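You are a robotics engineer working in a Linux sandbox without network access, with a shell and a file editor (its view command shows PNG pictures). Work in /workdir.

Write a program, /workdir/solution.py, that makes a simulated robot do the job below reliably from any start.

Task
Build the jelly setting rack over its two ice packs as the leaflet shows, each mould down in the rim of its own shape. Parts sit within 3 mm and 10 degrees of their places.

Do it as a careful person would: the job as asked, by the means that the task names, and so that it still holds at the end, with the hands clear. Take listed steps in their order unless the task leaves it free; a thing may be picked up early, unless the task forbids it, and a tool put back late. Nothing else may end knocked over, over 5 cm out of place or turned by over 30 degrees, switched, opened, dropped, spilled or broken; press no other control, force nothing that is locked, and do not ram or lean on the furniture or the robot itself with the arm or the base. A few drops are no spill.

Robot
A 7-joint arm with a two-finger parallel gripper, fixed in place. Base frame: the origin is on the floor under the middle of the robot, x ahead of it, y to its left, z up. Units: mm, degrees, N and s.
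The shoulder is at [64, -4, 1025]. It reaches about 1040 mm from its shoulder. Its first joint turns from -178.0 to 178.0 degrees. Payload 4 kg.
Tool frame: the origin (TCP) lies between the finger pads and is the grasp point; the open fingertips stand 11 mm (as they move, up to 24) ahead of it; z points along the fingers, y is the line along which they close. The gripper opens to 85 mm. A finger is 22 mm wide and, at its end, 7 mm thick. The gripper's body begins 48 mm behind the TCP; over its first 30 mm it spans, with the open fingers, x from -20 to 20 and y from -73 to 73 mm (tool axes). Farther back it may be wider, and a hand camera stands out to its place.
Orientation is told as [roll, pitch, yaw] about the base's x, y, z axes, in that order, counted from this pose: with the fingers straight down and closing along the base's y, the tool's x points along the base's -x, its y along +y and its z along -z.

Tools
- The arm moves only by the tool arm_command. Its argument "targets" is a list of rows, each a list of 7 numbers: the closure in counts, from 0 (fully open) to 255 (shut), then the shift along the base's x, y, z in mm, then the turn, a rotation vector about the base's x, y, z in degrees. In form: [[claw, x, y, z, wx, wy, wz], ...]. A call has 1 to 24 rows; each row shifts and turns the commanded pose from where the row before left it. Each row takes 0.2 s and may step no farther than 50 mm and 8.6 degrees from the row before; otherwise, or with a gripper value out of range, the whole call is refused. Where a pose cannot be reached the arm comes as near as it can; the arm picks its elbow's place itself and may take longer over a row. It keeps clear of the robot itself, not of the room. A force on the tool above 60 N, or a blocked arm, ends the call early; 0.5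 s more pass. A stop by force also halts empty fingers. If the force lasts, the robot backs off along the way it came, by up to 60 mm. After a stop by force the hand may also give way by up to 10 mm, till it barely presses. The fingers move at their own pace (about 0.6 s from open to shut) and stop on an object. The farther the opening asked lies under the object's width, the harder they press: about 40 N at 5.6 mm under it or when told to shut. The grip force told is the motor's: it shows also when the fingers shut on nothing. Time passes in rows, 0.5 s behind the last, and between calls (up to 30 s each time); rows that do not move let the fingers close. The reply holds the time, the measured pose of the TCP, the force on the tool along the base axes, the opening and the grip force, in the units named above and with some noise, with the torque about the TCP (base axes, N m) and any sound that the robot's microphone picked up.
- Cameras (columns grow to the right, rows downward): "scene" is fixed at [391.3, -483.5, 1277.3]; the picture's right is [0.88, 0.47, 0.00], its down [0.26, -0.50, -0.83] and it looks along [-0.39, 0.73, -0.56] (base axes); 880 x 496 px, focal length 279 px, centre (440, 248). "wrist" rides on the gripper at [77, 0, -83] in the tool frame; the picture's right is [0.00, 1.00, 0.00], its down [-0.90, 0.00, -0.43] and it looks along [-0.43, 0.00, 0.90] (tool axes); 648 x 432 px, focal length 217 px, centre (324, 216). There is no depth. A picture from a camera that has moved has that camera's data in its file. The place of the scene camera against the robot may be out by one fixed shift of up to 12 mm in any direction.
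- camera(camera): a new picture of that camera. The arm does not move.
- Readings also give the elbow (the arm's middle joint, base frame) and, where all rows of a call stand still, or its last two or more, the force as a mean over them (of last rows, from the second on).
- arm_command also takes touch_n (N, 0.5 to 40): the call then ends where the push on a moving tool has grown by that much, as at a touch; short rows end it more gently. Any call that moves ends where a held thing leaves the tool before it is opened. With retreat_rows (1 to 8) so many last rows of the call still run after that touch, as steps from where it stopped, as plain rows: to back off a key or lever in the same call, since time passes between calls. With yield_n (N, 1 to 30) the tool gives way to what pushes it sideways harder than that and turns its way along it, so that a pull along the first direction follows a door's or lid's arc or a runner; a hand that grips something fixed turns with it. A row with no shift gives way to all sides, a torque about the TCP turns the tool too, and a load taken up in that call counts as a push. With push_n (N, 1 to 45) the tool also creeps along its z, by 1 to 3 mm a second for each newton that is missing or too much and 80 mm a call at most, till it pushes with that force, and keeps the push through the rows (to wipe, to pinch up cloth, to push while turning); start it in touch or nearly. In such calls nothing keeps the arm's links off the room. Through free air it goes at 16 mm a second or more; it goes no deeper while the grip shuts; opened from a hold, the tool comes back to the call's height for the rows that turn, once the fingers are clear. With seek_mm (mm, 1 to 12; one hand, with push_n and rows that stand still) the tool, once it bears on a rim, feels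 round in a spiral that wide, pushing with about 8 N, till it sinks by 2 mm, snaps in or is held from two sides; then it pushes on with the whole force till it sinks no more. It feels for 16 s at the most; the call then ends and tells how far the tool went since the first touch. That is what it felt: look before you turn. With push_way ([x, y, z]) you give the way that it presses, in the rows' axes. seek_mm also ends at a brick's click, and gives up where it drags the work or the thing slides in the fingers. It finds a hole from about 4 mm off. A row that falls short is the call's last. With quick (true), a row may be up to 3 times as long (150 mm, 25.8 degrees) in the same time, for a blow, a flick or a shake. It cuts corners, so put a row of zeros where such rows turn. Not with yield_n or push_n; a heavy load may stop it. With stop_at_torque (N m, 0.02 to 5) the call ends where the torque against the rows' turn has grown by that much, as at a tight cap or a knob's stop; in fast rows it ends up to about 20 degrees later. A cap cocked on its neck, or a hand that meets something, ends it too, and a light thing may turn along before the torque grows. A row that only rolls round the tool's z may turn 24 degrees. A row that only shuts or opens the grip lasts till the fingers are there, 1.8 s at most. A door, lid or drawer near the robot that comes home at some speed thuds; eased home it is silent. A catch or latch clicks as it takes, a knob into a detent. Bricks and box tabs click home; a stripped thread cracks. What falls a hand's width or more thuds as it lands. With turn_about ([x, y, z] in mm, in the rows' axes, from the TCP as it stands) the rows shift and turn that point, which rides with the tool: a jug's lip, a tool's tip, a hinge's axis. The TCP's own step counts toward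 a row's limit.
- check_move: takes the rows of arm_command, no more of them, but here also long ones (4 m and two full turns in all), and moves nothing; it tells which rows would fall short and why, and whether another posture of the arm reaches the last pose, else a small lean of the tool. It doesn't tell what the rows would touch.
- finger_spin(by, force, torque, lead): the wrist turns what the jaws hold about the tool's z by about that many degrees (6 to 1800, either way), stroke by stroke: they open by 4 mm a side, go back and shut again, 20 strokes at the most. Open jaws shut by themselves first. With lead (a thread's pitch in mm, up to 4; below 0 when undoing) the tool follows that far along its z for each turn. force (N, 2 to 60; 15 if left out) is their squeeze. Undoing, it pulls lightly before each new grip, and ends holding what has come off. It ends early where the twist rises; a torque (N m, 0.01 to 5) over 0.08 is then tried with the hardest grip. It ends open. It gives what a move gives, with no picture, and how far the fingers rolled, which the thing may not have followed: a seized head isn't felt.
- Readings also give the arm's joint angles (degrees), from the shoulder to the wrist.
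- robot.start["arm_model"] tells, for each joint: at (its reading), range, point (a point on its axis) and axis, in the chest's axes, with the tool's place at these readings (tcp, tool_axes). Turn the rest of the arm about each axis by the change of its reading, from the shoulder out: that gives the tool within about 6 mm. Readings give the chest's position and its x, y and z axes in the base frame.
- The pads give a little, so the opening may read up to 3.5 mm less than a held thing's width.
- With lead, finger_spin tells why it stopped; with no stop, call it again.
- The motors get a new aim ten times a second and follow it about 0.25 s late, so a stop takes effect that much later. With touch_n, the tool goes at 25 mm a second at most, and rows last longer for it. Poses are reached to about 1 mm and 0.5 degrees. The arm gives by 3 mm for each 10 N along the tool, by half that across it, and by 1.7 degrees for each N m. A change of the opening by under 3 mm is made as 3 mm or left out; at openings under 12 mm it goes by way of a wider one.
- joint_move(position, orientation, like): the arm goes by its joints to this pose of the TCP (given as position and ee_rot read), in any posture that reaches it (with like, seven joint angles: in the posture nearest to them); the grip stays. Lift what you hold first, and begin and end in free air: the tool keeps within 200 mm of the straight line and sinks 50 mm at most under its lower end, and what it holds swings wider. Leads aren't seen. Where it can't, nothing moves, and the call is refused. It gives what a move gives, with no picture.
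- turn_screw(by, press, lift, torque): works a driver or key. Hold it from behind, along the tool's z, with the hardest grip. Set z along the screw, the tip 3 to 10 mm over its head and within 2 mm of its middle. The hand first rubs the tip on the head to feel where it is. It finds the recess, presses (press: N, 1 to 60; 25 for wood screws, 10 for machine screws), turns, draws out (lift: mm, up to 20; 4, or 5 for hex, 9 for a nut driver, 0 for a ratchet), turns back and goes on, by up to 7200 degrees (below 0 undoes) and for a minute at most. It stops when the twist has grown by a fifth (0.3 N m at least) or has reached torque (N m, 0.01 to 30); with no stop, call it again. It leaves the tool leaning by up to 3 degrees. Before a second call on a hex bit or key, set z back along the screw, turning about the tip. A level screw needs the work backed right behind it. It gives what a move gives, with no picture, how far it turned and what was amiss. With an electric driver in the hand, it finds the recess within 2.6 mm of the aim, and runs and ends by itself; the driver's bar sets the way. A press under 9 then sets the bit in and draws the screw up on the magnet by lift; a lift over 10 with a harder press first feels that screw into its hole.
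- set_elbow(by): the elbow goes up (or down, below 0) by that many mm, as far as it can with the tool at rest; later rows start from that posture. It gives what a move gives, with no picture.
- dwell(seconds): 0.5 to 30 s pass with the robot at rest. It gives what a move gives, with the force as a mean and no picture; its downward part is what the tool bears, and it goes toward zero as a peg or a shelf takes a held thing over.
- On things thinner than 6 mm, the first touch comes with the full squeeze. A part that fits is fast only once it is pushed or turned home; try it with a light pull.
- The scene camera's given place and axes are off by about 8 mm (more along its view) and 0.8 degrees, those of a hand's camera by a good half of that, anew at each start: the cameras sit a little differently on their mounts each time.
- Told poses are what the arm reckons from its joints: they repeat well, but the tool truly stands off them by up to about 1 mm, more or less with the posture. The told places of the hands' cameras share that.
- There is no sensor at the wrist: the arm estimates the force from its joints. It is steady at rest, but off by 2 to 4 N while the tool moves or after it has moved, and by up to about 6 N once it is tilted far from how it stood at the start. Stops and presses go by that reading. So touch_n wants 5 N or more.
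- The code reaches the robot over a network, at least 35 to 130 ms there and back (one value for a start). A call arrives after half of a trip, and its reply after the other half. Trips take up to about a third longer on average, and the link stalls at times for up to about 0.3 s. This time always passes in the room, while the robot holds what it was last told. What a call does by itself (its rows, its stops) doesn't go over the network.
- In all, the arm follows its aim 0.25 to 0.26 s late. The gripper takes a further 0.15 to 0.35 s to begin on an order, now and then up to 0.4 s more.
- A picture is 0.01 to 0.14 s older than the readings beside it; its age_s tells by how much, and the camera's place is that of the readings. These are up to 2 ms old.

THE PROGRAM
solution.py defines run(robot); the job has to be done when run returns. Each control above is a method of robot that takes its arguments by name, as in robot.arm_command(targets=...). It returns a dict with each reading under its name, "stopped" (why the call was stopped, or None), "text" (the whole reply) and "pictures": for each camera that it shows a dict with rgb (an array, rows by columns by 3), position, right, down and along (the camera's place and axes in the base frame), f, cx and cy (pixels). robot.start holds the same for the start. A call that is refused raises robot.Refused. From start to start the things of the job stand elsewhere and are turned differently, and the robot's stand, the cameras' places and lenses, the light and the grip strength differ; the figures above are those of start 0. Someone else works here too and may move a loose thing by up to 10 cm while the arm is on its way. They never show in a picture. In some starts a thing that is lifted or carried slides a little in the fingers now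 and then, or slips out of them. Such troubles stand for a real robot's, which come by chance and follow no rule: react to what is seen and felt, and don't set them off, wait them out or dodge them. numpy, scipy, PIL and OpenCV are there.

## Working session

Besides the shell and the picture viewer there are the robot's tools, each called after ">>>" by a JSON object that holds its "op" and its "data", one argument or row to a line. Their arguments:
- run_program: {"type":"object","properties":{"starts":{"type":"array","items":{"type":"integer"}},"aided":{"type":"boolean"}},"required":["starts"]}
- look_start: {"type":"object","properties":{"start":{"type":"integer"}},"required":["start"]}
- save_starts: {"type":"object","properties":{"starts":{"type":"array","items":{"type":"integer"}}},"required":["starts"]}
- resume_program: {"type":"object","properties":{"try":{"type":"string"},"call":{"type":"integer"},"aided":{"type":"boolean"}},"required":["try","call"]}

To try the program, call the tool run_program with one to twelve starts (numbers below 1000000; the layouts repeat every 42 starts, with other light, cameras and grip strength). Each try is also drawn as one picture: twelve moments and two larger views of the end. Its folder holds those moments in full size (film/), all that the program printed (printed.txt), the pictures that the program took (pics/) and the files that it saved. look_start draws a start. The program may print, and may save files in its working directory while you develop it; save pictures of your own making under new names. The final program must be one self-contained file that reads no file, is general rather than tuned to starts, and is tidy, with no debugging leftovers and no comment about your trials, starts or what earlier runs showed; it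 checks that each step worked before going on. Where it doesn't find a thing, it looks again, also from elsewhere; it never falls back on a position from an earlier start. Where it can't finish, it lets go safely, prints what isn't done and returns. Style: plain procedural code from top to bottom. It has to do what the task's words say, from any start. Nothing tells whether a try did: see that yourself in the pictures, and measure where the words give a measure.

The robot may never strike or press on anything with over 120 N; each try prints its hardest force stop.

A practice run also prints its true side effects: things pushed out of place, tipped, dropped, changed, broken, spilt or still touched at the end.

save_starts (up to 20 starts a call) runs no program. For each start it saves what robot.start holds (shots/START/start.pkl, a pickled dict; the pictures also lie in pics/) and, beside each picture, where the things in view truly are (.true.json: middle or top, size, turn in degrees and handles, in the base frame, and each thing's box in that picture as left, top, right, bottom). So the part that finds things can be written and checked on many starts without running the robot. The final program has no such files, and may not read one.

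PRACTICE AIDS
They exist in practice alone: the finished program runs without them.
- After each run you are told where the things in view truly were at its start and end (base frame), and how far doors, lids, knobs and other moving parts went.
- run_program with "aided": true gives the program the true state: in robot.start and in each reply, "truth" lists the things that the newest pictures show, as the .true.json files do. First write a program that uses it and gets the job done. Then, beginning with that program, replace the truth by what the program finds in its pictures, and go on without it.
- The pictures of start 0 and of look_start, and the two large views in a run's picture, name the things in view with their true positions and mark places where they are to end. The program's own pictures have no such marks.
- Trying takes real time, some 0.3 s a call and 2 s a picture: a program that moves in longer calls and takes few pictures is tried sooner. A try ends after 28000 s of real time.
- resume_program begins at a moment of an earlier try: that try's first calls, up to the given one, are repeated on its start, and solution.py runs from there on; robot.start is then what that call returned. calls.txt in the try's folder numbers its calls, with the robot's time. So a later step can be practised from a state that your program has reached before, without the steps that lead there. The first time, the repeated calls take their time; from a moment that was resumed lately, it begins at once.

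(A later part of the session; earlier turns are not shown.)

```bash
cd /workdir && sed -n 38,142p src/2_vision.py
```

```text
def behind_boxes(view, points, where, boxes):
    """Which points are hidden by boxes given in the frame `where`."""
    back = np.linalg.inv(where)
    eye = apply(back, view["camera"][:3, 3])
    ways = apply(back, points) - eye + 1e-9
    ends = (boxes[:, :, None] - eye) / ways
    enter, leave = ends.min(1).max(-1), ends.max(1).min(-1)
    return ((enter < leave) & (enter < 0.985) & (leave > 0)).any(0)


def in_sight(view, points, owner):
    """Which points of a part lie in the picture and are hidden neither by the hand nor by another part."""
    pixels = project(view, points)
    seen = ((pixels > 4) & (pixels < np.array(view["rgb"].shape[1::-1]) - 5)).all(1)
    seen &= ~behind_boxes(view, points, view["tool"], hand_boxes(view["opening"])[:-1])
    for thing in state["things"]:
        if thing is not owner:
            seen &= ~behind_boxes(view, points, pose_of(thing, view["tool"]), BULK[thing["kind"]])
    return seen


def trust_of(view):
    """From 0 to 1 for each pixel: it shows the room, not the hand, and steeply from above."""
    if "trust" not in view:
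        rows, columns = view["rgb"].shape[:2]
        pixels = np.stack(np.meshgrid(np.arange(0, columns, 4) + 1.5, np.arange(0, rows, 4) + 1.5), -1)
        ways = unit(rays(view, pixels.reshape(-1, 2)))
        hidden = behind_boxes(view, view["camera"][:3, 3] + 500 * ways, view["tool"], hand_boxes(view["opening"])[:-1])
        trust = (~hidden * np.clip(-4 * ways[:, 2] - 2, 0, 1)).reshape(pixels.shape[:2]).astype(np.float32)
        view["trust"] = cv2.resize(cv2.erode(trust, np.ones((3, 3)), borderValue=0), (columns, rows))
    return view["trust"]


def from_above(view, low, high, cell, height):
    """The picture and its trust laid onto a level plane, in cells from `low` to `high`."""
    lens = np.array([[view["f"], 0, view["centre"][0]], [0, view["f"], view["centre"][1]], [0, 0, 1]])
    plane = np.array([[cell, 0, low[0]], [0, cell, low[1]], [0, 0, height], [0, 0, 1]])
    warp = lens @ np.linalg.inv(view["camera"])[:3] @ plane
    size = [int(count) for count in (np.asarray(high) - low) / cell]
    rgb, trust = (cv2.warpPerspective(image, warp, size, flags=cv2.INTER_LINEAR | cv2.WARP_INVERSE_MAP)
                  for image in (view["rgb"], trust_of(view)))
    return rgb, trust * (warp[2, 0] * np.arange(size[0]) + warp[2, 1] * np.arange(size[1])[:, None] + warp[2, 2] > 0)


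def colour_mask(kind, rgb):
    """Which pixels have the colour of this kind of part."""
    hue, saturation, value = np.moveaxis(cv2.cvtColor(rgb.astype(np.float32), cv2.COLOR_RGB2HSV), -1, 0)
    if kind in HUE:
        return (abs(wrap(hue - HUE[kind])) < 17) & (saturation > 0.3) & (value > 0.08)
    return (saturation < 0.22) & (value > 0.12)


# ---------------------------------------------------------------- the camera's true place

def texture_matches(views, reach):
    """Spots of the speckled counter that show in two pictures: (picture, picture, pixel, pixel)."""
    eyes = np.array([view["camera"][:2, 3] for view in views])
    low, high, half, maps = eyes.min(0) - 260, eyes.max(0) + 260, 17, []
    for view in views:
        rgb, trust = from_above(view, low, high, 1, state["counter"])
        grey, saturation = cv2.cvtColor(rgb, cv2.COLOR_RGB2GRAY), cv2.cvtColor(rgb, cv2.COLOR_RGB2HSV)[..., 1]
        coarse = cv2.blur(grey, (15, 15))
        fine = cv2.GaussianBlur(grey, (0, 0), 1) - coarse
        grain = cv2.medianBlur(cv2.convertScaleAbs(fine / (coarse + 0.05), alpha=2000), 15)
        usable = (trust > 0.5) & (cv2.blur(saturation, (5, 5)) < 0.3) & (grain > 16)
        maps.append((fine, cv2.erode(usable.astype(np.uint8), np.ones((2 * half + 1, 2 * half + 1)))))
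    matches, border = [], half + reach + 1
    for i, j in zip(*np.triu_indices(len(views), 1)):
        spots = np.argwhere((maps[i][1] & maps[j][1])[border:-border:16, border:-border:16]) * 16 + border
        for row, column in spots[::len(spots) // 40 + 1]:
            patch = maps[i][0][row - half:row + half + 1, column - half:column + half + 1]
            around = maps[j][0][row - border:row + border + 1, column - border:column + border + 1]
            score = cv2.matchTemplate(around, patch, cv2.TM_CCOEFF_NORMED)
            r, c = np.array(np.unravel_index(score[1:-1, 1:-1].argmax(), (2 * reach + 1, 2 * reach + 1))) + 1
            if score[r, c] > 0.65:
                shift = np.array([c + peak_offset(*score[r, c - 1:c + 2]), r + peak_offset(*score[r - 1:r + 2, c])])
                spot = np.r_[low + [column, row], state["counter"]]
                matches.append([i, j, *project(views[i], spot), *project(views[j], spot + [*(shift - reach - 1), 0])])
    return np.array(matches).reshape(-1, 6)


def peak_offset(before, peak, after):
    return np.clip((before - after) / np.minimum(2 * (before - 2 * peak + after), -1e-9), -0.5, 0.5)


def small_move(values):
    return frame(values[:3], Rotation.from_rotvec(values[3:], degrees=True).as_matrix())


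def calibrate(views):
    """Finds the camera's seat on its mount, the counter's height and the colour cast."""
    spread = np.r_[[8] * 3, [0.5] * 3, 1, np.tile([0.3] * 3 + [0.03] * 3, len(views))]
    values = np.zeros(len(spread))

    def misfit(trial):
        gaps = np.zeros((len(matches), 2))
        for k, view in enumerate(views):
            view["camera"] = view["told"] @ small_move(trial[:6]) @ small_move(trial[7 + 6 * k:13 + 6 * k])
            for end, sign in ((0, 1), (1, -1)):
                mine = matches[:, end] == k
                spots = on_plane(view, matches[mine, 2 + 2 * end:4 + 2 * end], COUNTER_GUESS + trial[6])
                gaps[mine] += sign * spots[:, :2]
        return gaps.ravel()

    for reach, tolerances in ((22, (5, 2, 0.7, 0.3)), (4, (0.5, 0.25, 0.25))):
```

```bash
cd /workdir && cat src/3_motion.py src/4_plan.py
```

```text
# ---------------------------------------------------------------- moving

def note(reply):
    axes = Rotation.from_euler("xyz", reply["ee_rot"], degrees=True).as_matrix() @ np.diag([-1, 1, -1])
    state.update(tool=frame(reply["position"], axes), opening=reply["gripper_width"])
    state["joints"] = reply["joint angles"]  #DBG
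    if reply.get("stopped") or "sound" in reply.get("text", ""): print("    REPLY", reply["time"], reply["stopped"], reply["contact_force"], reply["gripper_width"], [l for l in reply["text"].split("\n") if "sound" in l])  #DBG
    return reply


def follow(poses, step=40, **options):
    """Takes the tool through these poses and tells whether it was stopped on the way."""
    rows, last, owed = [], state["tool"], np.zeros(6)
    for goal in poses:
        change = np.r_[goal[:3, 3] - last[:3, 3], turn_between(last, goal)]
        count = int(max(np.linalg.norm(change[:3]) / step, np.linalg.norm(change[3:]) / 7.5)) + 1
        for _ in range(count):
            owed += change / count
            rows.append([state["claw"], *owed.round(1).tolist()])
            owed -= rows[-1][1:]
        last = goal
    for first in range(0, len(rows), 24):
        if note(state["robot"].arm_command(targets=rows[first:first + 24], **options))["stopped"]:
            return True
    return False


def aim_fingers(opening):
    state["claw"] = int(np.clip(round(255 * (1 - opening / OPEN)), 0, 255))


def set_fingers(opening):
    aim_fingers(opening)
    note(state["robot"].arm_command(targets=[[state["claw"], 0, 0, 0, 0, 0, 0]]))


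def wrist_of(tool):
    """The wrist joint as seen from the shoulder."""
    return tool[:3, 3] - WRIST_TO_TCP * tool[:3, 2] - SHOULDER


def bearing(tool):
    return np.degrees(np.arctan2(tool[1, 3] - SHOULDER[1], tool[0, 3] - SHOULDER[0]))


def twist_of(tool):
    """About the angle of the arm's last joint."""
    return wrap(tool_angles(tool)[0] - bearing(tool))


def within_reach(tool):
    wrist = wrist_of(tool)
    reach = np.linalg.norm(wrist)
    return pose(*unit(wrist[:2]) * (np.clip(reach, ARM_FOLDED, ARM_REACH + 2) - reach)) @ tool


def way_to(goal):
    """Poses from the tool's to the goal that stay in reach and never wind the wrist through its stop."""
    start = state["tool"]
    first, last = (np.r_[tool[:3, 3], twist_of(tool), tool_angles(tool)[1:]] for tool in (start, goal))
    count = int(max(np.linalg.norm((last - first)[:3]) / 30, abs(last - first)[3:].max() / 6)) + 2
    poses = []
    for x, y, z, twist, lean, roll in np.linspace(first, last, count):
        poses.append(within_reach(tool_pose([x, y, z], bearing(pose(x, y)) + twist, lean, roll)))
    return [start, *poses[1:-1], goal]


def camera_over(spot, heading, lean):
    """The tool's pose that puts the wrist camera at this spot."""
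    tool = tool_pose(spot, heading, lean)
    tool[:3, 3] -= tool[:3, :3] @ CAMERA_IN_TOOL
    return tool


def height_map():
    """The height of what stands on the counter, widened by a margin, in cells of 5 mm."""
    heights = np.full((400, 300), state["counter"] + TRAY_FLOOR + MOULD, np.float32)
    for thing in state["things"]:
        for outline, low, top in SOLIDS[thing["kind"]] if thing["on"] != "hand" else []:
            points = apply(pose_of(thing), np.r_[at_height(outline, low), at_height(outline, top)])
            layer = np.zeros_like(heights)
            cv2.fillConvexPoly(layer, cv2.convexHull(map_cells(points)), points[:, 2].max())
            heights = np.maximum(heights, layer)
    return cv2.dilate(heights, np.ones((7, 7)))


def map_cells(points):
    return np.clip(np.rint(points[:, :2] / 5 + [0, 200]), 0, [299, 399]).astype(np.int32)


def rises_needed(poses):
    """How far each pose of the tool must be raised for the hand and its load to pass over everything."""
    steps = np.stack(np.meshgrid([0, 0.5, 1], np.linspace(0, 1, 7), [0, 0.5, 1]), -1).reshape(-1, 3)
    boxes = np.r_[hand_boxes(state["opening"]), hand_boxes(OPEN * (1 - state["claw"] / 255))]
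    body = np.vstack([low + (high - low) * steps for low, high in boxes])
    if held():
        body = np.r_[body, apply(held()["pose"], SKIN[held()["kind"]])]
    heights, rises = height_map(), []
    for tool in poses:
        points = apply(tool, body)
        columns, rows = map_cells(points).T
        rises.append(max(0, (heights[rows, columns] + HEADROOM - points[:, 2]).max()))
    return np.array(rises)


def travel(goal):
    """Straight up, over whatever stands in between, and straight down to the goal."""
    poses = way_to(goal)
    if not near(goal, 8):
        levels = maximum_filter1d([tool[2, 3] for tool in poses] + rises_needed(poses), 3)
        levels = np.minimum(np.maximum.accumulate(levels), np.maximum.accumulate(levels[::-1])[::-1])
        poses = [within_reach(raised(tool, level - tool[2, 3])) for tool, level in zip(poses, levels)]
        poses = [poses[0], *poses, poses[-1], goal]
    if follow(poses):
        raise Setback("the hand was stopped on its way")
    miss = np.linalg.norm(state["tool"][:3, 3] - goal[:3, 3])
    print("    travel", goal[:3, 3].round(1), tool_angles(goal).round(0), "reach %.0f miss %.1f" % (np.linalg.norm(wrist_of(goal)), miss), state.get("joints"))  #DBG
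    if miss > 6:
        raise Setback("the arm fell short of its goal")


def near(goal, tolerance):
    """Whether the tool stands straight above or below this pose."""
    return apart(state["tool"], goal) < tolerance and np.linalg.norm(turn_between(state["tool"], goal)) < tolerance


def settle(goal):
    """Corrects the tool's pose until it is as near to the goal as the arm can tell."""
    for _ in range(3):
        if np.linalg.norm(state["tool"][:3, 3] - goal[:3, 3]) < 0.6 and np.linalg.norm(turn_between(state["tool"], goal)) < 0.4:
            return
        if follow([goal], 10):
            raise Setback("the hand was stopped on its way")


def lower(goal):
    """Goes down gently to the goal or to a touch, and tells how much of the way is left."""
    follow([goal], 2.5, touch_n=7)
    return state["tool"][2, 3] - goal[2, 3]


def lift(height):
    if follow([raised(state["tool"], 12), raised(state["tool"], height)], 12):
        raise Setback("the hand was stopped on its way up")


def look_from(tool):
    travel(raised(tool, rises_needed([tool])[0]))
    return look()


# ---------------------------------------------------------------- planning a grip

def grip_on(kind, direction, side, lean):
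    """The tool's pose in a part's own frame, and the part's width between the jaws."""
    outline = SOLIDS[kind][1 if kind in RIMS else 0][0]
    along = outline @ pose(yaw=direction)[:2, 0]
    contacts = [np.average(outline, 0, np.exp(-abs(along - end) / 0.3)) for end in (along.min(), along.max())]
    (height, floor), slant = HOLD[kind], np.radians(lean)
    depth = min(16, (height - floor - 11 * abs(np.sin(slant))) / np.cos(slant))
    tool = tool_pose([*np.mean(contacts, 0), height], direction + 90 * side, lean)
    return tool @ pose(z=depth - fingertip(np.ptp(along))), np.ptp(along)


def obstacles(place, apart_from):
    """Points on the other parts around a pose."""
    points = np.vstack([apply(pose_of(thing), SKIN[thing["kind"]]) for thing in state["things"] if thing is not apart_from])
    return points[(np.linalg.norm(points[:, :2] - place[:2, 3], axis=1) < 150) & (points[:, 2] > place[2, 3])]


def room_for(tool, opening, points):
    """The gap between the hand and the nearest of these points."""
    local, boxes = apply(np.linalg.inv(tool), points), hand_boxes(opening)
    gaps = np.maximum(np.maximum(boxes[:, :1] - local, local - boxes[:, 1:]), 0)
    return np.sqrt(np.square(gaps).sum(2).min(initial=400))


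def strain(tool, opening, points):
    """How ill a pose of the tool suits the arm and the room around it; infinite if it can't be taken."""
    reaches = [np.linalg.norm(wrist_of(raised(tool, height))) for height in (0, HOVER)]
    outward = tool[:2, 2] @ unit(tool[:2, 3] - SHOULDER[:2])
    if max(reaches) > ARM_REACH or min(reaches) < ARM_FOLDED or abs(twist_of(tool)) > 155 or outward < -0.55:
        return np.inf
    gap = room_for(tool, opening, points)
    if gap < 0.7:
        return np.inf
    return (max(0, 4 - gap) ** 2 / 2 + max(0, max(reaches) - 712) / 10 + max(0, 330 - min(reaches)) / 40
            + (twist_of(tool) / 140) ** 4 + max(0, -outward))


def turns_of(kind):
    return [pose(yaw=yaw) for yaw in np.arange(0, 360, 360 / FOLD[kind])]


def best_setting(kind, grip, width, seat, points):
    """The strain and the tool's pose for setting a part, held with this grip, into its seat."""
    tools = [seat @ turn @ grip for turn in turns_of(kind)]
    return min(((strain(tool, width + 5, points) + off_course(tool), tool) for tool in tools), key=lambda entry: entry[0])


def off_course(tool):
    return np.linalg.norm(turn_between(state["tool"], tool)) / 300


def grips_on(kind, seat, points):
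    """The grips with which a part can be set into the seat, as (cost, grip, width)."""
    lying = kind == "lying post"  # taken with the hand leaning back, it stands when the hand leans far forward
    for (direction, drawback), side, lean in product(JAWS[kind].items(), (-1,) if lying else (1, -1),
                                                     (-25, -30, -35) if lying else range(0, 41, 5)):
        grip, width = grip_on(kind, direction, side, lean)
        setting = best_setting("post", np.linalg.inv(LYING) @ grip, width, seat, points) if lying \
            else best_setting(kind, grip, width, seat, points)
        yield drawback + (lean / 30) ** 2 + setting[0], grip, width


def best_plan(things, seat):
    """The best way to take one of these parts, which are alike, so that it can be set into the seat."""
    best = {"cost": np.inf}
    for thing in things:
        kind, start = thing["kind"], pose_of(thing)
        points, slacks = obstacles(start, thing), (6,) if kind == "pack" else (14, 9, 5)
        for base, grip, width in grips_on(kind, seat, obstacles(seat, thing)):
            for turn, slack in product(turns_of(kind) if base < best["cost"] else [], slacks):
                tool = start @ turn @ grip
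                cost = base + (14 - slack) ** 2 / 30 + strain(tool, width + slack, points) + off_course(tool)
                cost += 8 * sum(apart(tool, old) < 15 and abs(tool[:3, 1] @ old[:3, 1]) > 0.9 and slack == tried
                                for old, tried in thing.get("shunned", []))
                if cost < best["cost"]:
                    best = {"cost": cost, "thing": thing, "turn": turn, "tool": tool, "width": width, "slack": slack}
    return best if "thing" in best else None
```

```bash
cd /workdir && cat src/5_steps.py; cat dev_tail.py
```

```text
# ---------------------------------------------------------------- finding the parts

def get_ready():
    """Brings the arm into the posture from which it reaches the whole counter: elbow up, wrist unwound."""
    ready = tool_pose([450, 0, 1000], 0, 10)
    angles = Rotation.from_matrix(ready[:3, :3] @ np.diag([-1, 1, -1])).as_euler("xyz", degrees=True)
    note(state["robot"].joint_move(position=ready[:3, 3].tolist(), orientation=angles.tolist(),
                                   like=[0, 15, 0, 90, 0, 70, 0]))


def look_around(shift=0):
    aim_fingers(OPEN)
    return [look_from(camera_over([x - shift, y + shift, state["counter"] + 250], heading + shift, lean))
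            for x, y, heading, lean in SURVEY]


def floor_of(kind):
    return state["counter"] + {"pan": 0, "post": TRAY_FLOOR + SOCKET}.get(kind, TRAY_FLOOR)


def take_stock(views):
    for kind, count in COUNT.items():
        if len(things_of(kind)) < count:
            thing = {"kind": kind, "on": None}
            for where, _ in find(thing, views, *WORKPLACE, floor_of(kind)):
                if len(things_of(kind)) < count and not taken(thing, where):
                    state["things"].append({**thing, "pose": where})
                    print("  found", kind, sp(where))  #DBG


def survey():
    views = look_around()
    calibrate(views)
    print("calibrated", state["mount"][:3, 3], state["counter"])  #DBG
    take_stock(views)
    if len(state["things"]) < sum(COUNT.values()):
        take_stock(look_around(35))
    missing = [kind for kind, count in COUNT.items() if len(things_of(kind)) < count]
    if missing:
        raise Setback("not found: " + ", ".join(missing))


def views_of(where):
    """Two pictures of a place from above, from different sides."""
    above = pose(*where[:3, 3] + [0, 0, 210], bearing(where))
    tools = [camera_over(apply(above, [-40, 65 * side, 0]), bearing(where) - 25 * side, 18) for side in (1, -1)]
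    return [look_from(within_reach(tool)) for tool in tools]


def nearby(thing, views):
    """The pose and quality of a part that someone may have shifted."""
    old = pose_of(thing)
    for where, quality in find(thing, views, old[:2, 3] - 120, old[:2, 3] + 120, old[2, 3]):
        twins = [where @ turn for turn in turns_of(thing["kind"])]
        print("    nearby", thing["kind"], sp(old), "->", sp(where), "q %.2f" % quality)  #DBG
        return min(twins, key=lambda new: np.linalg.norm(turn_between(old, new))), quality
    return old, 0


def locate(thing, views):
    """A part is believed to have been moved only if it shows clearly better elsewhere."""
    where, quality = refit(thing, views)
    elsewhere, better = nearby(thing, views) if quality < PLAIN else (where, 0)
    return (elsewhere, better) if better > quality + 0.15 else (where, quality)


def slide_to(thing, where):
    """Books a level move of a part. If it is a long one, what the part stands on has moved with it."""
    old = pose_of(thing)
    turn = 0 if thing["kind"] == "post" else turn_between(old, where)[2]
    change = pose(*where[:2, 3], 0, turn) @ pose(*-old[:2, 3])
    while thing["on"] is not None and (apart(old, where) > 6 or thing["kind"] == "teal deck"):
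        thing = thing["on"]
    set_pose(thing, change @ pose_of(thing))
    return apart(old, where)


def keep_track(thing, view):
    """Follows a part, looking for it if it is not where it was, and tells how far it has moved."""
    old = pose_of(thing)
    where, quality = locate(thing, [view])
    if quality < CONVINCING:
        where, quality = locate(thing, [view, *views_of(old)])
    if quality > (FAINT if apart(old, where) < 3 else CONVINCING):
        return slide_to(thing, where)
    if thing["on"] is not None:
        raise Setback(f"the {thing['kind']} is not where it was set")
    search(thing)
    return np.inf


def search(thing):
    """Finds a part that has fallen or gone: first around its last place, then on the whole counter."""
    last = pose_of(thing)[:2, 3]
    views = views_of(pose(*last, max(state["counter"], pose_of(thing)[2, 3] - 40)))
    found = find_fallen(thing, views, last - 130, last + 130)
    if found[1] < PLAIN:
        found = best_of([found, find_fallen(thing, look_around(), *WORKPLACE)])
    where, quality, thing["kind"] = found
    if quality < CONVINCING:
        raise Setback(f"the {thing['kind']} can't be found")
    set_pose(thing, where)
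    set_pose(thing, refit_tipped(thing, views_of(where), where)[0])
    print("  SEARCH", thing["kind"], sp(pose_of(thing)), "q %.2f" % quality)  #DBG


def note_neighbours(thing, view):
    for other in state["things"]:
        if other is not thing and other["on"] is None and other["kind"] in [*SMALL, "pack"] \
                and apart(pose_of(other), pose_of(thing)) < 160 \
                and in_sight(view, apply(pose_of(other), EDGES[other["kind"]]["points"]), other).mean() > 0.9:
            where, quality = locate(other, [view])
            if quality > PLAIN and apart(where, pose_of(other)) > 3:
                slide_to(other, where)


# ---------------------------------------------------------------- taking a part and setting it

def approach(kind, support, seat):
    """Hovers over a loose part of this kind until it shows where it was expected, and gives the plan for it."""
    loose = [thing for thing in state["things"] if thing["kind"].endswith(kind) and thing["on"] is None]
    chosen, shift = [], np.inf
    for _ in range(8):
        plan = best_plan(chosen, pose_of(support) @ seat) or best_plan(loose, pose_of(support) @ seat)
        if plan is None:
            raise Setback(f"no grip suits the {kind}")
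        state["part"], chosen, hover = plan["thing"], [plan["thing"]], raised(plan["tool"], HOVER)
        aim_fingers(plan["width"] + plan["slack"])
        if shift < 3 and near(hover, 7):
            return plan
        print("  plan", plan["thing"]["kind"], "cost %.1f width %.1f slack %.1f" % (plan["cost"], plan["width"], plan["slack"]))  #DBG
        travel(hover)
        view = look()
        shift = keep_track(plan["thing"], view)
        note_neighbours(plan["thing"], view)
    raise Setback(f"the {kind} does not come to rest")


def take(plan):
    """Grips a part and lifts it."""
    thing, tool, kind = plan["thing"], plan["tool"], plan["thing"]["kind"]
    settle(raised(tool, BULK[kind][:, 1, 2].max() - HOLD[kind][1] + 6))
    left = lower(tool)
    if left > 3:
        thing.setdefault("shunned", []).append((tool, plan["slack"]))
        raise Setback(f"the fingers came down on something at the {kind}")
    set_fingers(0)
    print("    gripped left %.1f width %.1f" % (left, state["opening"]))  #DBG
    if abs(state["opening"] - plan["width"]) > 4:
        set_fingers(plan["width"] + plan["slack"])
        raise Setback(f"the jaws missed the {kind}")
    state.update(width=state["opening"], source=state["tool"])
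    hand_over(thing, "hand")
    thing["pose"][1, 3] -= apply(np.linalg.inv(state["tool"]), tool[:3, 3])[1]
    if kind == "lying post":
        thing.update(kind="post", pose=thing["pose"] @ plan["turn"] @ LYING)
    lift(HOVER)


def setting_for(thing, where):
    """The tool's pose for letting go; a little higher if the part has slid so far up that the fingers would touch."""
    grip, points, settings = np.linalg.inv(thing["pose"]), obstacles(where, thing), []
    for fall in range(11):
        cost, tool = best_setting(thing["kind"], grip, state["width"], raised(where, fall), points)
        settings.append((cost + 1.5 * fall, tool))
    cost, tool = min(settings, key=lambda entry: entry[0])
    if cost == np.inf:
        raise Setback(f"the {thing['kind']} can't be set down as it is held")
    return tool


def line_up(thing, support, seat):
    """Brings the held part just over its seat, measures both, and gives the tool's pose for setting it."""
    kind, confirmed = thing["kind"], False
    if kind in RIMS:  # a held deck hides what is below it
        aside = raised(setting_for(thing, pose_of(support) @ seat), 35)
        aside[:2, 3] -= pose_of(support)[:2, 1] * np.sign(pose_of(support)[0, 1]) * 135
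        view = look_from(within_reach(aside))
        refit_held(thing, view)
        keep_track(support, view)
    for _ in range(5):
        travel(raised(setting_for(thing, pose_of(support) @ seat), 17 if kind in SMALL else 30))
        view = look()
        refit_held(thing, view)
        if kind not in RIMS and not confirmed:
            keep_track(support, view)
        confirmed = state["tool"] is not view["tool"]
        goal = setting_for(thing, pose_of(support) @ seat)
        if near(goal, 5):
            return goal
    raise Setback(f"the {kind} can't be lined up with its place")


def put(thing, support, seat):
    """Sets the held part into its seat, lets go and checks it."""
    for nudge in NUDGES:
        goal = line_up(thing, support, seat)
        goal[:2, 3] += pose(yaw=tool_angles(goal)[0])[:2, :2] @ nudge
        settle(raised(goal, 13))
        left = lower(raised(goal, -1.5)) - 1.5
        print("    lowered left %.1f" % left, (state["tool"][:3, 3] - goal[:3, 3]).round(1), turn_between(goal, state["tool"]).round(1))  #DBG
        if left < 3:
            break
        lift(20)
    else:
        raise Setback(f"the {thing['kind']} does not go down into its place")
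    let_go()
    inward = -np.sign(state["tool"][:2, 1] @ (state["tool"][:2, 3] - SHOULDER[:2]))
    views = [look(), look_from(within_reach(state["tool"] @ pose(y=80 * inward)))]
    if not seated(thing, support, seat, views) and not seated(thing, support, seat, views + views_of(pose_of(thing))):
        raise Setback(f"the {thing['kind']} does not sit in its place")


def let_go():
    hand_over(held(), None)
    set_fingers(state["opening"] + 5.5)
    lift(HOVER + 10)


def seated(thing, support, seat, views):
    """Whether the pictures show a part in its seat. If so, it is booked as sitting there."""
    kind = thing["kind"]
    below, sureness = refit(support, views)
    if sureness > CONVINCING:
        slide_to(support, below)
    place, top = pose_of(support) @ seat, np.array([0, 0, SOLIDS[kind][0][2]])
    where, quality = refit_tipped(thing, views, place)
    off = np.linalg.inv(place) @ where
    miss, turn = apply(off, top) - top, 0 if kind == "post" else yaw_of(off)
    print("  CHECK", kind, miss.round(1), "turn %.1f tilt %.1f q %.2f" % (turn, tilt_of(off), quality), views[0].get("n"))  #DBG
    if quality < FAINT or np.linalg.norm(miss[:2]) > 2.3 or abs(miss[2]) > 2.3 or abs(turn) > 7 or tilt_of(off) > 6.5:
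        return False
    thing.update(on=support, seat=seat, pose=seat if kind == "post" else seat @ pose(*miss[:2], 0, turn))
    return True


def free_hand():
    """Sets a part that is still held back where it came from, and raises the hand."""
    if held():
        set_fingers(0)
        if state["opening"] < state["width"] - 4:
            print(f"The {held()['kind']} has slipped out of the fingers.")
            hand_over(held(), None)
    if held():
        travel(raised(state["source"], 20))
        lower(raised(state["source"], -8))
        let_go()
    else:
        lift(HOVER)


def fit_part(kind, support, seat, astray=None):
    """One step of the leaflet. A part that has gone astray is looked for and taken anew."""
    state["part"] = astray
    for attempt in range(8):
        try:
            if attempt:
                free_hand()
            if state["part"]:
                search(state["part"])
                where = pose_of(state["part"])
                if apart(where, pose_of(support) @ seat) < 6 and state["part"]["kind"] == kind \
                        and seated(state["part"], support, seat, views_of(where)):
                    return
            print("STEP", kind, sp(pose_of(support) @ seat))  #DBG
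            if kind in RIMS:
                draw_near(things_of(kind)[0], support, seat)
            take(approach(kind, support, seat))
            put(held(), support, seat)
            return
        except Setback as setback:
            print(f"Setback: {setback}.")
    raise Setback(f"the {kind} could not be put in its place")


def review(deck):
    """Looks over all that stands on a deck, and sets again what has left its seat."""
    views = views_of(pose_of(deck))
    for thing in [thing for thing in state["things"] if thing["on"] is deck and thing["kind"] in SMALL]:
        if not seated(thing, deck, thing["seat"], views) and not seated(thing, deck, thing["seat"], views_of(pose_of(thing))):
            hand_over(thing, None)
            fit_part(thing["kind"], deck, thing["seat"], thing)
            views = views_of(pose_of(deck))


def draw_near(deck, support, seat):
    """Slides a deck that is out of reach toward the robot, with the shut fingers behind its fin."""
    for _ in range(4):
        if best_plan([deck], pose_of(support) @ seat):
            return
        where = pose_of(deck)
        where = where @ pose(yaw=0 if where[1, 0] > 0 else 180)
        for roll in range(15, 46, 5):
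            hook = where @ pose(y=-5, z=36) @ small_move(np.array([0, 0, 0, -roll, 0, 0])) @ pose(y=-9) \
                   @ tool_pose([0, 0, 0], 0, 30) @ pose(z=10 - fingertip(0))
            if np.linalg.norm(wrist_of(raised(hook, HOVER))) < ARM_REACH - 15:
                break
        aim_fingers(0)
        travel(raised(hook, HOVER))
        if keep_track(deck, look()) > 3:
            continue
        if lower(hook) < 3:
            for distance in range(20, 151, 10):
                if best_plan([{**deck, "pose": where @ pose(y=distance - 15)}], pose_of(support) @ seat):
                    break
            pull = pose(*where[:2, 1] * (distance + 3))
            follow([pull @ hook], 5, touch_n=20)
            set_pose(deck, pose(*(state["tool"][:2, 3] - hook[:2, 3] - 3 * where[:2, 1])) @ pose_of(deck))
            follow([pose(*-4 * where[:2, 1]) @ state["tool"]])
        lift(HOVER)
        keep_track(deck, look())


def fill(kind, support, seats):
    """Sets a part into each of these seats, the far ones first."""
    for seat in sorted(seats, key=lambda seat: -np.linalg.norm((pose_of(support) @ seat)[:2, 3])):
        fit_part(kind, support, seat)


def fill_rims(deck):
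    for shape, *_ in RIMS[deck["kind"]]:
        fill(shape, deck, [pose(x, y, PLATE, turn) for name, x, y, turn in rims_of(deck["kind"]) if name == shape])


def build():
    (pan,), (white,), (teal,) = (things_of(kind) for kind in ("pan", "white deck", "teal deck"))
    fill("pack", pan, [pose(x, y, PAN_FLOOR) for x, y in POCKETS])
    fill("white deck", pan, [pose(z=LEDGE)])
    fill_rims(white)
    fill("post", white, [pose(x, y, SOCKET) for x, y in SOCKETS])
    review(white)
    fill("teal deck", white, [pose(z=SOCKET + POST)])
    fill_rims(teal)
    review(teal)


def withdraw():
    """Leaves the hand empty and clear of everything."""
    try:
        free_hand()
    except (Setback, state["robot"].Refused):
        if held():
            lower(raised(state["tool"], state["counter"] - state["tool"][2, 3]))
            hand_over(held(), None)
            set_fingers(state["opening"] + 8)
        follow([raised(state["tool"], HOVER)], 12)


def run(robot):
    state.update(robot=robot, balance=np.ones(3, np.float32), mount=np.eye(4), counter=COUNTER_GUESS, things=[], claw=0)
    note(robot.start)
    try:
        get_ready()
        survey()
        build()
        print("The rack is built.")
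    except (Setback, robot.Refused) as trouble:
        left = [thing["kind"] for thing in state["things"] if not isinstance(thing["on"], dict) and thing["kind"] != "pan"]
        print(f"Not done: {trouble}. Not in place: {', '.join(left) or 'all parts'}.")
    withdraw()


# ---- development logging
import pickle as _pk, time as _tm
_look, _run, _LOG, _LAST = look, run, [], {}
import builtins as _bi
_LOGF = open("log.txt", "w")
def print(*a):
    _bi.print(*a, file=_LOGF, flush=True)
    if a and isinstance(a[0], str) and a[0].startswith(("Setback", "Not done", "The ")): _bi.print(*a)
def _snap():
    ths = state["things"]
    ix = lambda o: o if o is None or isinstance(o, str) else next(i for i, t in enumerate(ths) if t is o)
    return [(t["kind"], ix(t["on"]), t["pose"].copy()) for t in ths]
def look():
    v = _look()
    _LOG.append({k: v[k] for k in v if k != "rgb"} | {"view": v, "truth": _LAST.get("truth"), "things": _snap(), "time": _LAST.get("time")})
    v["n"] = len(_LOG) - 1
    h = held()
    if h and _LAST.get("truth"):
        tr = _LAST["truth"]; tr = tr["things"] if isinstance(tr, dict) else tr
        pts = SKIN[h["kind"]]; w = pose_of(h)
        c = apply(w, (pts.min(0) + pts.max(0)) / 2)
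        t = min(tr, key=lambda t: np.linalg.norm(np.array(t["centre"]) - c))
        print("    TRUE", t["name"], (state["tool"][:3, :3].T @ (np.array(t["centre"]) - c)).round(1), "yaw %.0f" % wrap(t["yaw"] - yaw_of(w), 360 / FOLD[h["kind"]] if h["kind"] != "heart" else 90), "tilt", t["tilt"], "mine %.1f" % tilt_of(w), v["n"])
    return v
class _Spy:
    def __init__(s, r): s.r = r
    def __getattr__(s, n):
        f = getattr(s.r, n)
        if n != "camera": return f
        def g(**k):
            r = f(**k); _LAST.update(truth=r.get("truth"), time=r.get("time")); return r
        return g
def sp(w): return '(%.1f %.1f %.1f y%.1f t%.1f)'%(*w[:3,3],yaw_of(w),tilt_of(w))
def run(robot):
    t0 = _tm.time()
    try:
        _run(_Spy(robot))
    finally:
        print("real seconds", _tm.time() - t0, "cpu", _tm.process_time(), "sim", _LAST.get("time"))
        for m in _LOG:
            m["camera"] = m.pop("view")["camera"]
        _pk.dump({"views": _LOG, "state": {k: v for k, v in state.items() if k != "robot"}}, open("meta.pkl", "wb"))
def rel(a, b): return '[%.1f %.1f %.1f | %.1f %.1f %.1f]' % (*(state["tool"][:3,:3].T @ (b[:3,3]-a[:3,3])), *(state["tool"][:3,:3].T @ turn_between(a, b)))
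```

```bash
cd /workdir && ./lg.sh 014_start16 014_start19 | cut -c1-220
```

```text
== 014_start16
  DROPS {'teal deck': 'lift', 'leaf': 'lift', 'post': 'lift', 'pack': 'lift', 'square': 'lift', 'white deck': 'lift'}
  INJECTED pack lift (511.9 184.5 765.4 y93.1 t0.0)
  Setback: the hand was stopped on its way up.
  The pack has slipped out of the fingers.
  fallen pack (512.3 185.0 742.2 y92.9 t0.1) 0.97
  fallen pack (512.3 185.0 742.2 y92.8 t0.1) 0.97
  fallen pack (512.3 185.0 742.4 y92.8 t0.1) 0.97
  fallen pack (512.6 184.8 742.3 y92.6 t1.6) 0.97
  SEARCH pack (512.1 185.2 742.9 y92.9 t0.1) q 0.97
  INJECTED white deck lift (572.6 465.2 785.9 y89.8 t0.0)
  Setback: the hand was stopped on its way up.
  The white deck has slipped out of the fingers.
  fallen white deck (573.7 465.7 743.0 y89.8 t0.1) 0.67
  fallen white deck (573.6 465.7 743.2 y89.8 t0.1) 0.66
  SEARCH white deck (573.4 465.4 742.9 y89.8 t0.0) q 0.67
  INJECTED leaf lift (627.5 -239.8 779.1 y124.9 t0.0)
  Setback: the hand was stopped on its way up.
  The leaf has slipped out of the fingers.
  fallen leaf (624.0 -239.7 742.5 y129.8 t0.0) 0.97
  fallen leaf (625.1 -236.1 747.1 y128.5 t5.7) 0.49
  SEARCH leaf (624.0 -239.8 742.9 y129.9 t0.0) q 0.97
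  nearby heart (618.3 -90.2 742.7 y5.0 t0.0) -> (717.2 -102.0 742.7 y9.9 t0.0) q 0.91
  Setback: the fingers came down on something at the heart.
  fallen heart (717.1 -102.1 743.0 y9.7 t0.0) 0.96
  fallen heart (717.1 -102.2 743.0 y9.7 t0.4) 0.96
  SEARCH heart (717.3 -102.1 742.6 y9.7 t0.0) q 0.96
  INJECTED post lift (496.2 111.3 780.3 y-0.1 t0.5)
  Setback: the hand was stopped on its way up.
  The post has slipped out of the fingers.
  fallen post (517.1 49.1 802.7 y0.3 t15.7) 0.43
  fallen post (508.0 24.5 782.3 y0.7 t13.4) 0.52
  fallen lying post (435.6 205.8 847.8 y91.6 t41.4) 0.54
  fallen lying post (440.1 190.4 837.3 y92.7 t0.0) 0.40
  fallen post (736.9 51.3 766.8 y-0.0 t0.1) 0.48
  fallen post (742.9 112.8 780.3 y-0.9 t16.4) 0.46
  fallen post (732.7 42.3 774.6 y0.1 t2.1) 0.53
  fallen post (749.2 108.1 772.1 y-0.9 t17.4) 0.46
  fallen post (731.3 52.9 763.1 y-0.5 t12.7) 0.45
  fallen post (738.1 103.1 787.2 y0.9 t15.3) 0.42
  fallen post (729.8 33.5 781.8 y0.1 t4.8) 0.56
  fallen post (707.9 161.2 787.7 y0.4 t10.6) 0.50
  fallen post (709.7 162.0 779.2 y1.0 t16.2) 0.44
  fallen lying post (687.9 119.8 848.0 y11.5 t13.0) 0.41
  fallen lying post (566.9 346.5 818.9 y177.5 t0.0) 0.44
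  fallen lying post (624.1 211.4 765.5 y96.4 t0.0) 0.52
  fallen lying post (634.3 173.9 756.4 y96.6 t0.0) 0.80
  SEARCH lying post (635.1 174.0 756.5 y96.7 t0.0) q 0.80
  nearby post (536.9 112.7 752.7 y-0.1 t0.0) -> (636.9 91.8 752.7 y-0.0 t0.0) q 0.68
  Setback: no grip suits the post.
  Setback: no grip suits the post.
  Setback: no grip suits the post.
  Setback: no grip suits the post.
  Setback: no grip suits the post.
  Setback: no grip suits the post.
  Setback: no grip suits the post.
  Setback: no grip suits the post.
  Not done: the post could not be put in its place. Not in place: teal deck, square, square, triangle, triangle, hexagon, hexagon, lying post.
  real seconds 734.2081115245819 cpu 200.300915087 sim None
== 014_start19
  DROPS {'white deck': 'lift', 'leaf': 'lift', 'pack': 'lift', 'post': 'lift', 'teal deck': 'lift', 'square': 'lift'}
  INJECTED pack lift (498.8 241.4 767.3 y89.8 t0.0)
  Setback: the hand was stopped on its way up.
  The pack has slipped out of the fingers.
  fallen pack (499.9 241.9 743.2 y91.0 t0.1) 0.97
  fallen pack (499.9 241.9 743.2 y91.0 t0.1) 0.97
  fallen pack (499.9 241.9 743.3 y91.0 t0.1) 0.97
  fallen pack (500.3 241.8 743.3 y90.7 t1.9) 0.97
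  SEARCH pack (499.8 242.0 743.2 y91.0 t0.1) q 0.97
  INJECTED white deck lift (490.6 536.3 767.6 y88.9 t0.0)
  Setback: the hand was stopped on its way up.
  The white deck has slipped out of the fingers.
  fallen white deck (490.6 536.7 743.4 y88.9 t0.1) 0.69
  fallen white deck (490.6 536.7 743.4 y88.9 t0.1) 0.69
  SEARCH white deck (490.5 536.6 743.4 y88.9 t0.1) q 0.69
  INJECTED leaf lift (588.2 -170.4 786.2 y120.5 t0.4)
  Setback: the hand was stopped on its way up.
  The leaf has slipped out of the fingers.
  fallen leaf (588.1 -170.5 743.4 y126.5 t0.0) 0.97
  fallen leaf (587.7 -168.3 748.5 y127.6 t0.0) 0.55
  SEARCH leaf (588.2 -170.4 743.3 y126.5 t0.0) q 0.97
  INJECTED post lift (480.3 127.7 779.9 y-0.1 t0.2)
  Setback: the hand was stopped on its way up.
  The post has slipped out of the fingers.
  REPLY 510.2 stopped in row 17: the held thing left the tool; the commanded pose is now the measured one [-1.5, [-1.5, 1.3, -1.8] 0.0 []
  Setback: the hand was stopped on its way.
  fallen post (437.0 6.5 744.9 y-0.1 t2.6) 0.41
  fallen post (539.6 91.2 749.5 y0.1 t2.7) 0.46
  fallen lying post (438.4 -7.1 760.5 y103.1 t14.7) 0.65
  fallen lying post (566.2 156.5 746.3 y114.7 t14.8) 0.53
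  fallen lying post (586.2 28.9 811.2 y-179.6 t0.0) 0.44
  fallen lying post (567.2 31.2 827.6 y-179.7 t0.0) 0.44
  fallen lying post (576.5 30.1 819.3 y0.5 t0.0) 0.43
  fallen lying post (593.5 27.4 802.9 y0.5 t1.5) 0.44
  fallen lying post (551.0 33.1 840.9 y0.7 t0.0) 0.45
  fallen post (739.4 126.3 779.9 y-0.9 t15.7) 0.43
  fallen post (732.9 128.5 788.3 y-0.7 t14.0) 0.42
  fallen post (477.4 193.2 783.5 y0.0 t0.0) 0.59
  fallen post (465.0 207.0 794.6 y0.7 t13.9) 0.53
  fallen post (729.2 326.0 775.0 y0.0 t0.0) 0.47
  fallen post (477.0 188.0 775.6 y0.0 t0.0) 0.56
  fallen post (724.6 49.1 781.7 y0.1 t4.0) 0.51
  fallen post (608.1 310.4 775.5 y0.0 t0.0) 0.44
  fallen post (598.1 308.5 782.9 y-0.1 t5.4) 0.45
  fallen lying post (436.5 -21.5 745.0 y100.3 t0.0) 0.85
  fallen lying post (436.5 -21.6 745.1 y100.3 t0.0) 0.84
  fallen lying post (636.0 232.4 768.9 y88.4 t0.0) 0.45
  fallen lying post (666.5 134.6 847.9 y178.1 t0.0) 0.47
  fallen lying post (680.8 134.5 848.4 y-0.9 t0.0) 0.41
  fallen lying post (638.1 265.7 767.0 y88.1 t0.0) 0.78
  fallen lying post (638.7 235.2 764.9 y88.9 t13.6) 0.54
  fallen lying post (635.0 171.1 767.2 y88.5 t0.0) 0.79
  fallen lying post (688.8 126.3 835.6 y0.1 t26.0) 0.51
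  SEARCH lying post (435.5 -21.6 741.5 y100.9 t0.0) q 0.85
  nearby post (519.4 127.6 753.3 y-0.1 t0.0) -> (632.4 120.1 753.3 y-0.0 t0.0) q 0.50
  nearby post (519.6 169.5 753.3 y-0.1 t0.0) -> (633.6 128.3 753.3 y0.0 t0.0) q 0.58
  Setback: the fingers came down on something at the lying post.
  fallen post (479.9 93.1 780.2 y0.0 t0.0) 0.43
  fallen post (530.6 92.5 742.6 y-0.0 t0.0) 0.51
  fallen post (430.0 -49.6 767.2 y-0.0 t2.3) 0.47
  fallen lying post (435.8 -22.2 739.9 y100.8 t0.0) 0.88
  fallen lying post (435.5 -21.7 741.1 y100.8 t0.0) 0.88
  fallen lying post (432.1 -18.5 748.3 y101.0 t20.9) 0.76
  fallen lying post (508.3 22.9 787.0 y1.7 t6.8) 0.41
  fallen lying post (495.0 21.2 777.0 y0.8 t0.0) 0.45
  SEARCH lying post (435.4 -21.8 741.3 y100.7 t0.0) q 0.88
  Setback: the fingers came down on something at the lying post.
  fallen post (533.9 93.7 735.7 y-0.0 t2.6) 0.51
  fallen post (500.3 97.0 810.1 y0.8 t14.3) 0.45
  fallen lying post (435.2 -21.6 742.0 y100.9 t1.8) 0.89
  fallen lying post (435.2 -21.6 742.0 y100.8 t1.8) 0.89
  fallen lying post (430.5 -13.7 754.1 y101.0 t27.8) 0.60
  fallen lying post (502.8 21.5 785.4 y1.7 t11.0) 0.48
  fallen lying post (495.1 21.7 777.2 y-179.2 t0.0) 0.47
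  SEARCH lying post (435.5 -21.8 741.3 y100.8 t0.0) q 0.89
  Setback: the fingers came down on something at the lying post.
  fallen post (482.2 96.6 775.0 y0.0 t0.0) 0.41
  fallen post (474.1 112.3 759.5 y-0.6 t12.6) 0.42
  fallen post (487.1 88.7 770.8 y-0.0 t14.3) 0.45
  fallen post (499.8 96.6 811.1 y0.9 t15.0) 0.47
  fallen post (531.4 95.3 737.8 y0.0 t3.3) 0.56
  fallen lying post (435.6 -21.7 740.3 y100.8 t0.0) 0.87
  fallen lying post (435.5 -21.5 741.4 y100.8 t0.0) 0.88
  fallen lying post (435.9 -23.6 750.0 y98.0 t21.0) 0.61
  fallen lying post (434.8 -25.1 763.5 y95.2 t0.0) 0.43
  fallen lying post (494.8 54.0 818.8 y0.0 t9.6) 0.48
  fallen lying post (506.1 23.7 787.0 y2.0 t7.7) 0.47
  fallen lying post (495.1 21.9 777.0 y-179.2 t0.0) 0.46
  SEARCH lying post (435.5 -21.9 741.1 y100.8 t0.0) q 0.88
  Setback: the fingers came down on something at the lying post.
  fallen post (486.8 95.5 789.8 y-0.6 t12.7) 0.42
  fallen post (531.0 92.4 742.2 y0.0 t0.0) 0.50
  fallen post (410.3 -113.9 846.8 y-0.0 t0.0) 0.47
  fallen post (457.2 66.1 837.3 y0.0 t13.0) 0.51
  fallen post (508.0 107.3 736.0 y0.0 t1.1) 0.44
  fallen post (484.3 55.8 822.6 y-0.0 t1.1) 0.47
  fallen post (523.7 90.7 748.5 y-0.0 t2.6) 0.55
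  fallen lying post (435.4 -21.7 741.8 y100.8 t0.0) 0.88
  fallen lying post (435.4 -21.3 741.5 y101.0 t1.5) 0.88
  fallen lying post (430.9 -14.8 752.2 y101.3 t25.7) 0.64
  fallen lying post (434.6 -25.7 763.5 y95.5 t0.0) 0.42
  fallen lying post (495.1 21.2 777.3 y-179.4 t0.0) 0.46
  SEARCH lying post (435.2 -21.9 742.3 y100.8 t0.0) q 0.88
  Setback: the fingers came down on something at the lying post.
  fallen post (478.5 93.8 781.0 y0.0 t0.0) 0.42
  fallen post (474.8 91.5 781.0 y-0.2 t6.7) 0.41
  fallen post (474.1 112.3 759.6 y-0.7 t13.3) 0.42
  fallen post (507.9 50.1 792.3 y0.8 t14.9) 0.48
  fallen lying post (435.1 -21.1 741.9 y101.0 t1.9) 0.89
  fallen lying post (435.1 -21.1 741.9 y101.0 t1.6) 0.89
  fallen lying post (437.4 -14.7 756.6 y100.7 t26.7) 0.58
  fallen lying post (434.8 -25.0 763.5 y95.2 t0.0) 0.41
  fallen lying post (508.1 23.5 785.1 y1.1 t3.1) 0.43
  fallen lying post (512.3 22.1 776.7 y-179.2 t0.0) 0.42
  SEARCH lying post (435.2 -21.6 742.9 y100.9 t0.0) q 0.89
  Setback: the fingers came down on something at the lying post.
  fallen post (481.9 96.3 775.2 y-0.0 t0.0) 0.42
  fallen post (479.3 94.2 780.3 y0.0 t0.0) 0.41
  fallen post (474.1 112.4 759.2 y-0.7 t13.0) 0.40
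  fallen post (434.5 -17.2 751.2 y0.0 t2.7) 0.46
  fallen post (498.0 44.1 790.1 y-0.1 t14.5) 0.49
  fallen lying post (435.7 -22.3 740.0 y100.9 t0.0) 0.88
  fallen lying post (435.6 -22.1 740.8 y100.8 t0.0) 0.88
  fallen lying post (436.1 -22.4 747.8 y98.3 t14.1) 0.71
  fallen lying post (503.9 21.9 776.5 y-179.3 t0.0) 0.40
  SEARCH lying post (435.7 -22.1 740.3 y100.9 t0.0) q 0.88
  Setback: the fingers came down on something at the lying post.
  fallen post (483.7 96.3 776.8 y-0.0 t3.1) 0.46
  fallen post (484.1 109.5 777.8 y-0.1 t15.1) 0.46
  fallen post (469.8 101.4 786.9 y0.7 t13.4) 0.41
  fallen post (474.6 114.1 757.9 y-0.6 t12.7) 0.41
  fallen post (474.5 78.7 790.5 y-0.3 t15.5) 0.52
  fallen post (530.1 94.6 740.9 y0.0 t2.4) 0.55
  fallen post (453.2 69.3 828.0 y0.8 t14.1) 0.47
  fallen lying post (435.8 -22.3 739.9 y100.9 t0.0) 0.86
  fallen lying post (435.5 -21.8 741.4 y100.8 t0.0) 0.88
  fallen lying post (437.0 -23.4 743.3 y99.6 t12.8) 0.88
  fallen lying post (502.5 23.3 787.5 y2.1 t9.7) 0.48
  fallen lying post (501.7 22.0 777.5 y-179.3 t0.0) 0.42
  SEARCH lying post (435.5 -22.1 741.3 y100.8 t0.0) q 0.88
  Setback: the fingers came down on something at the lying post.
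  Not done: the post could not be put in its place. Not in place: teal deck, square, square, triangle, triangle, hexagon, hexagon, lying post.
  real seconds 944.7236897945404 cpu 254.177666832 sim None
```

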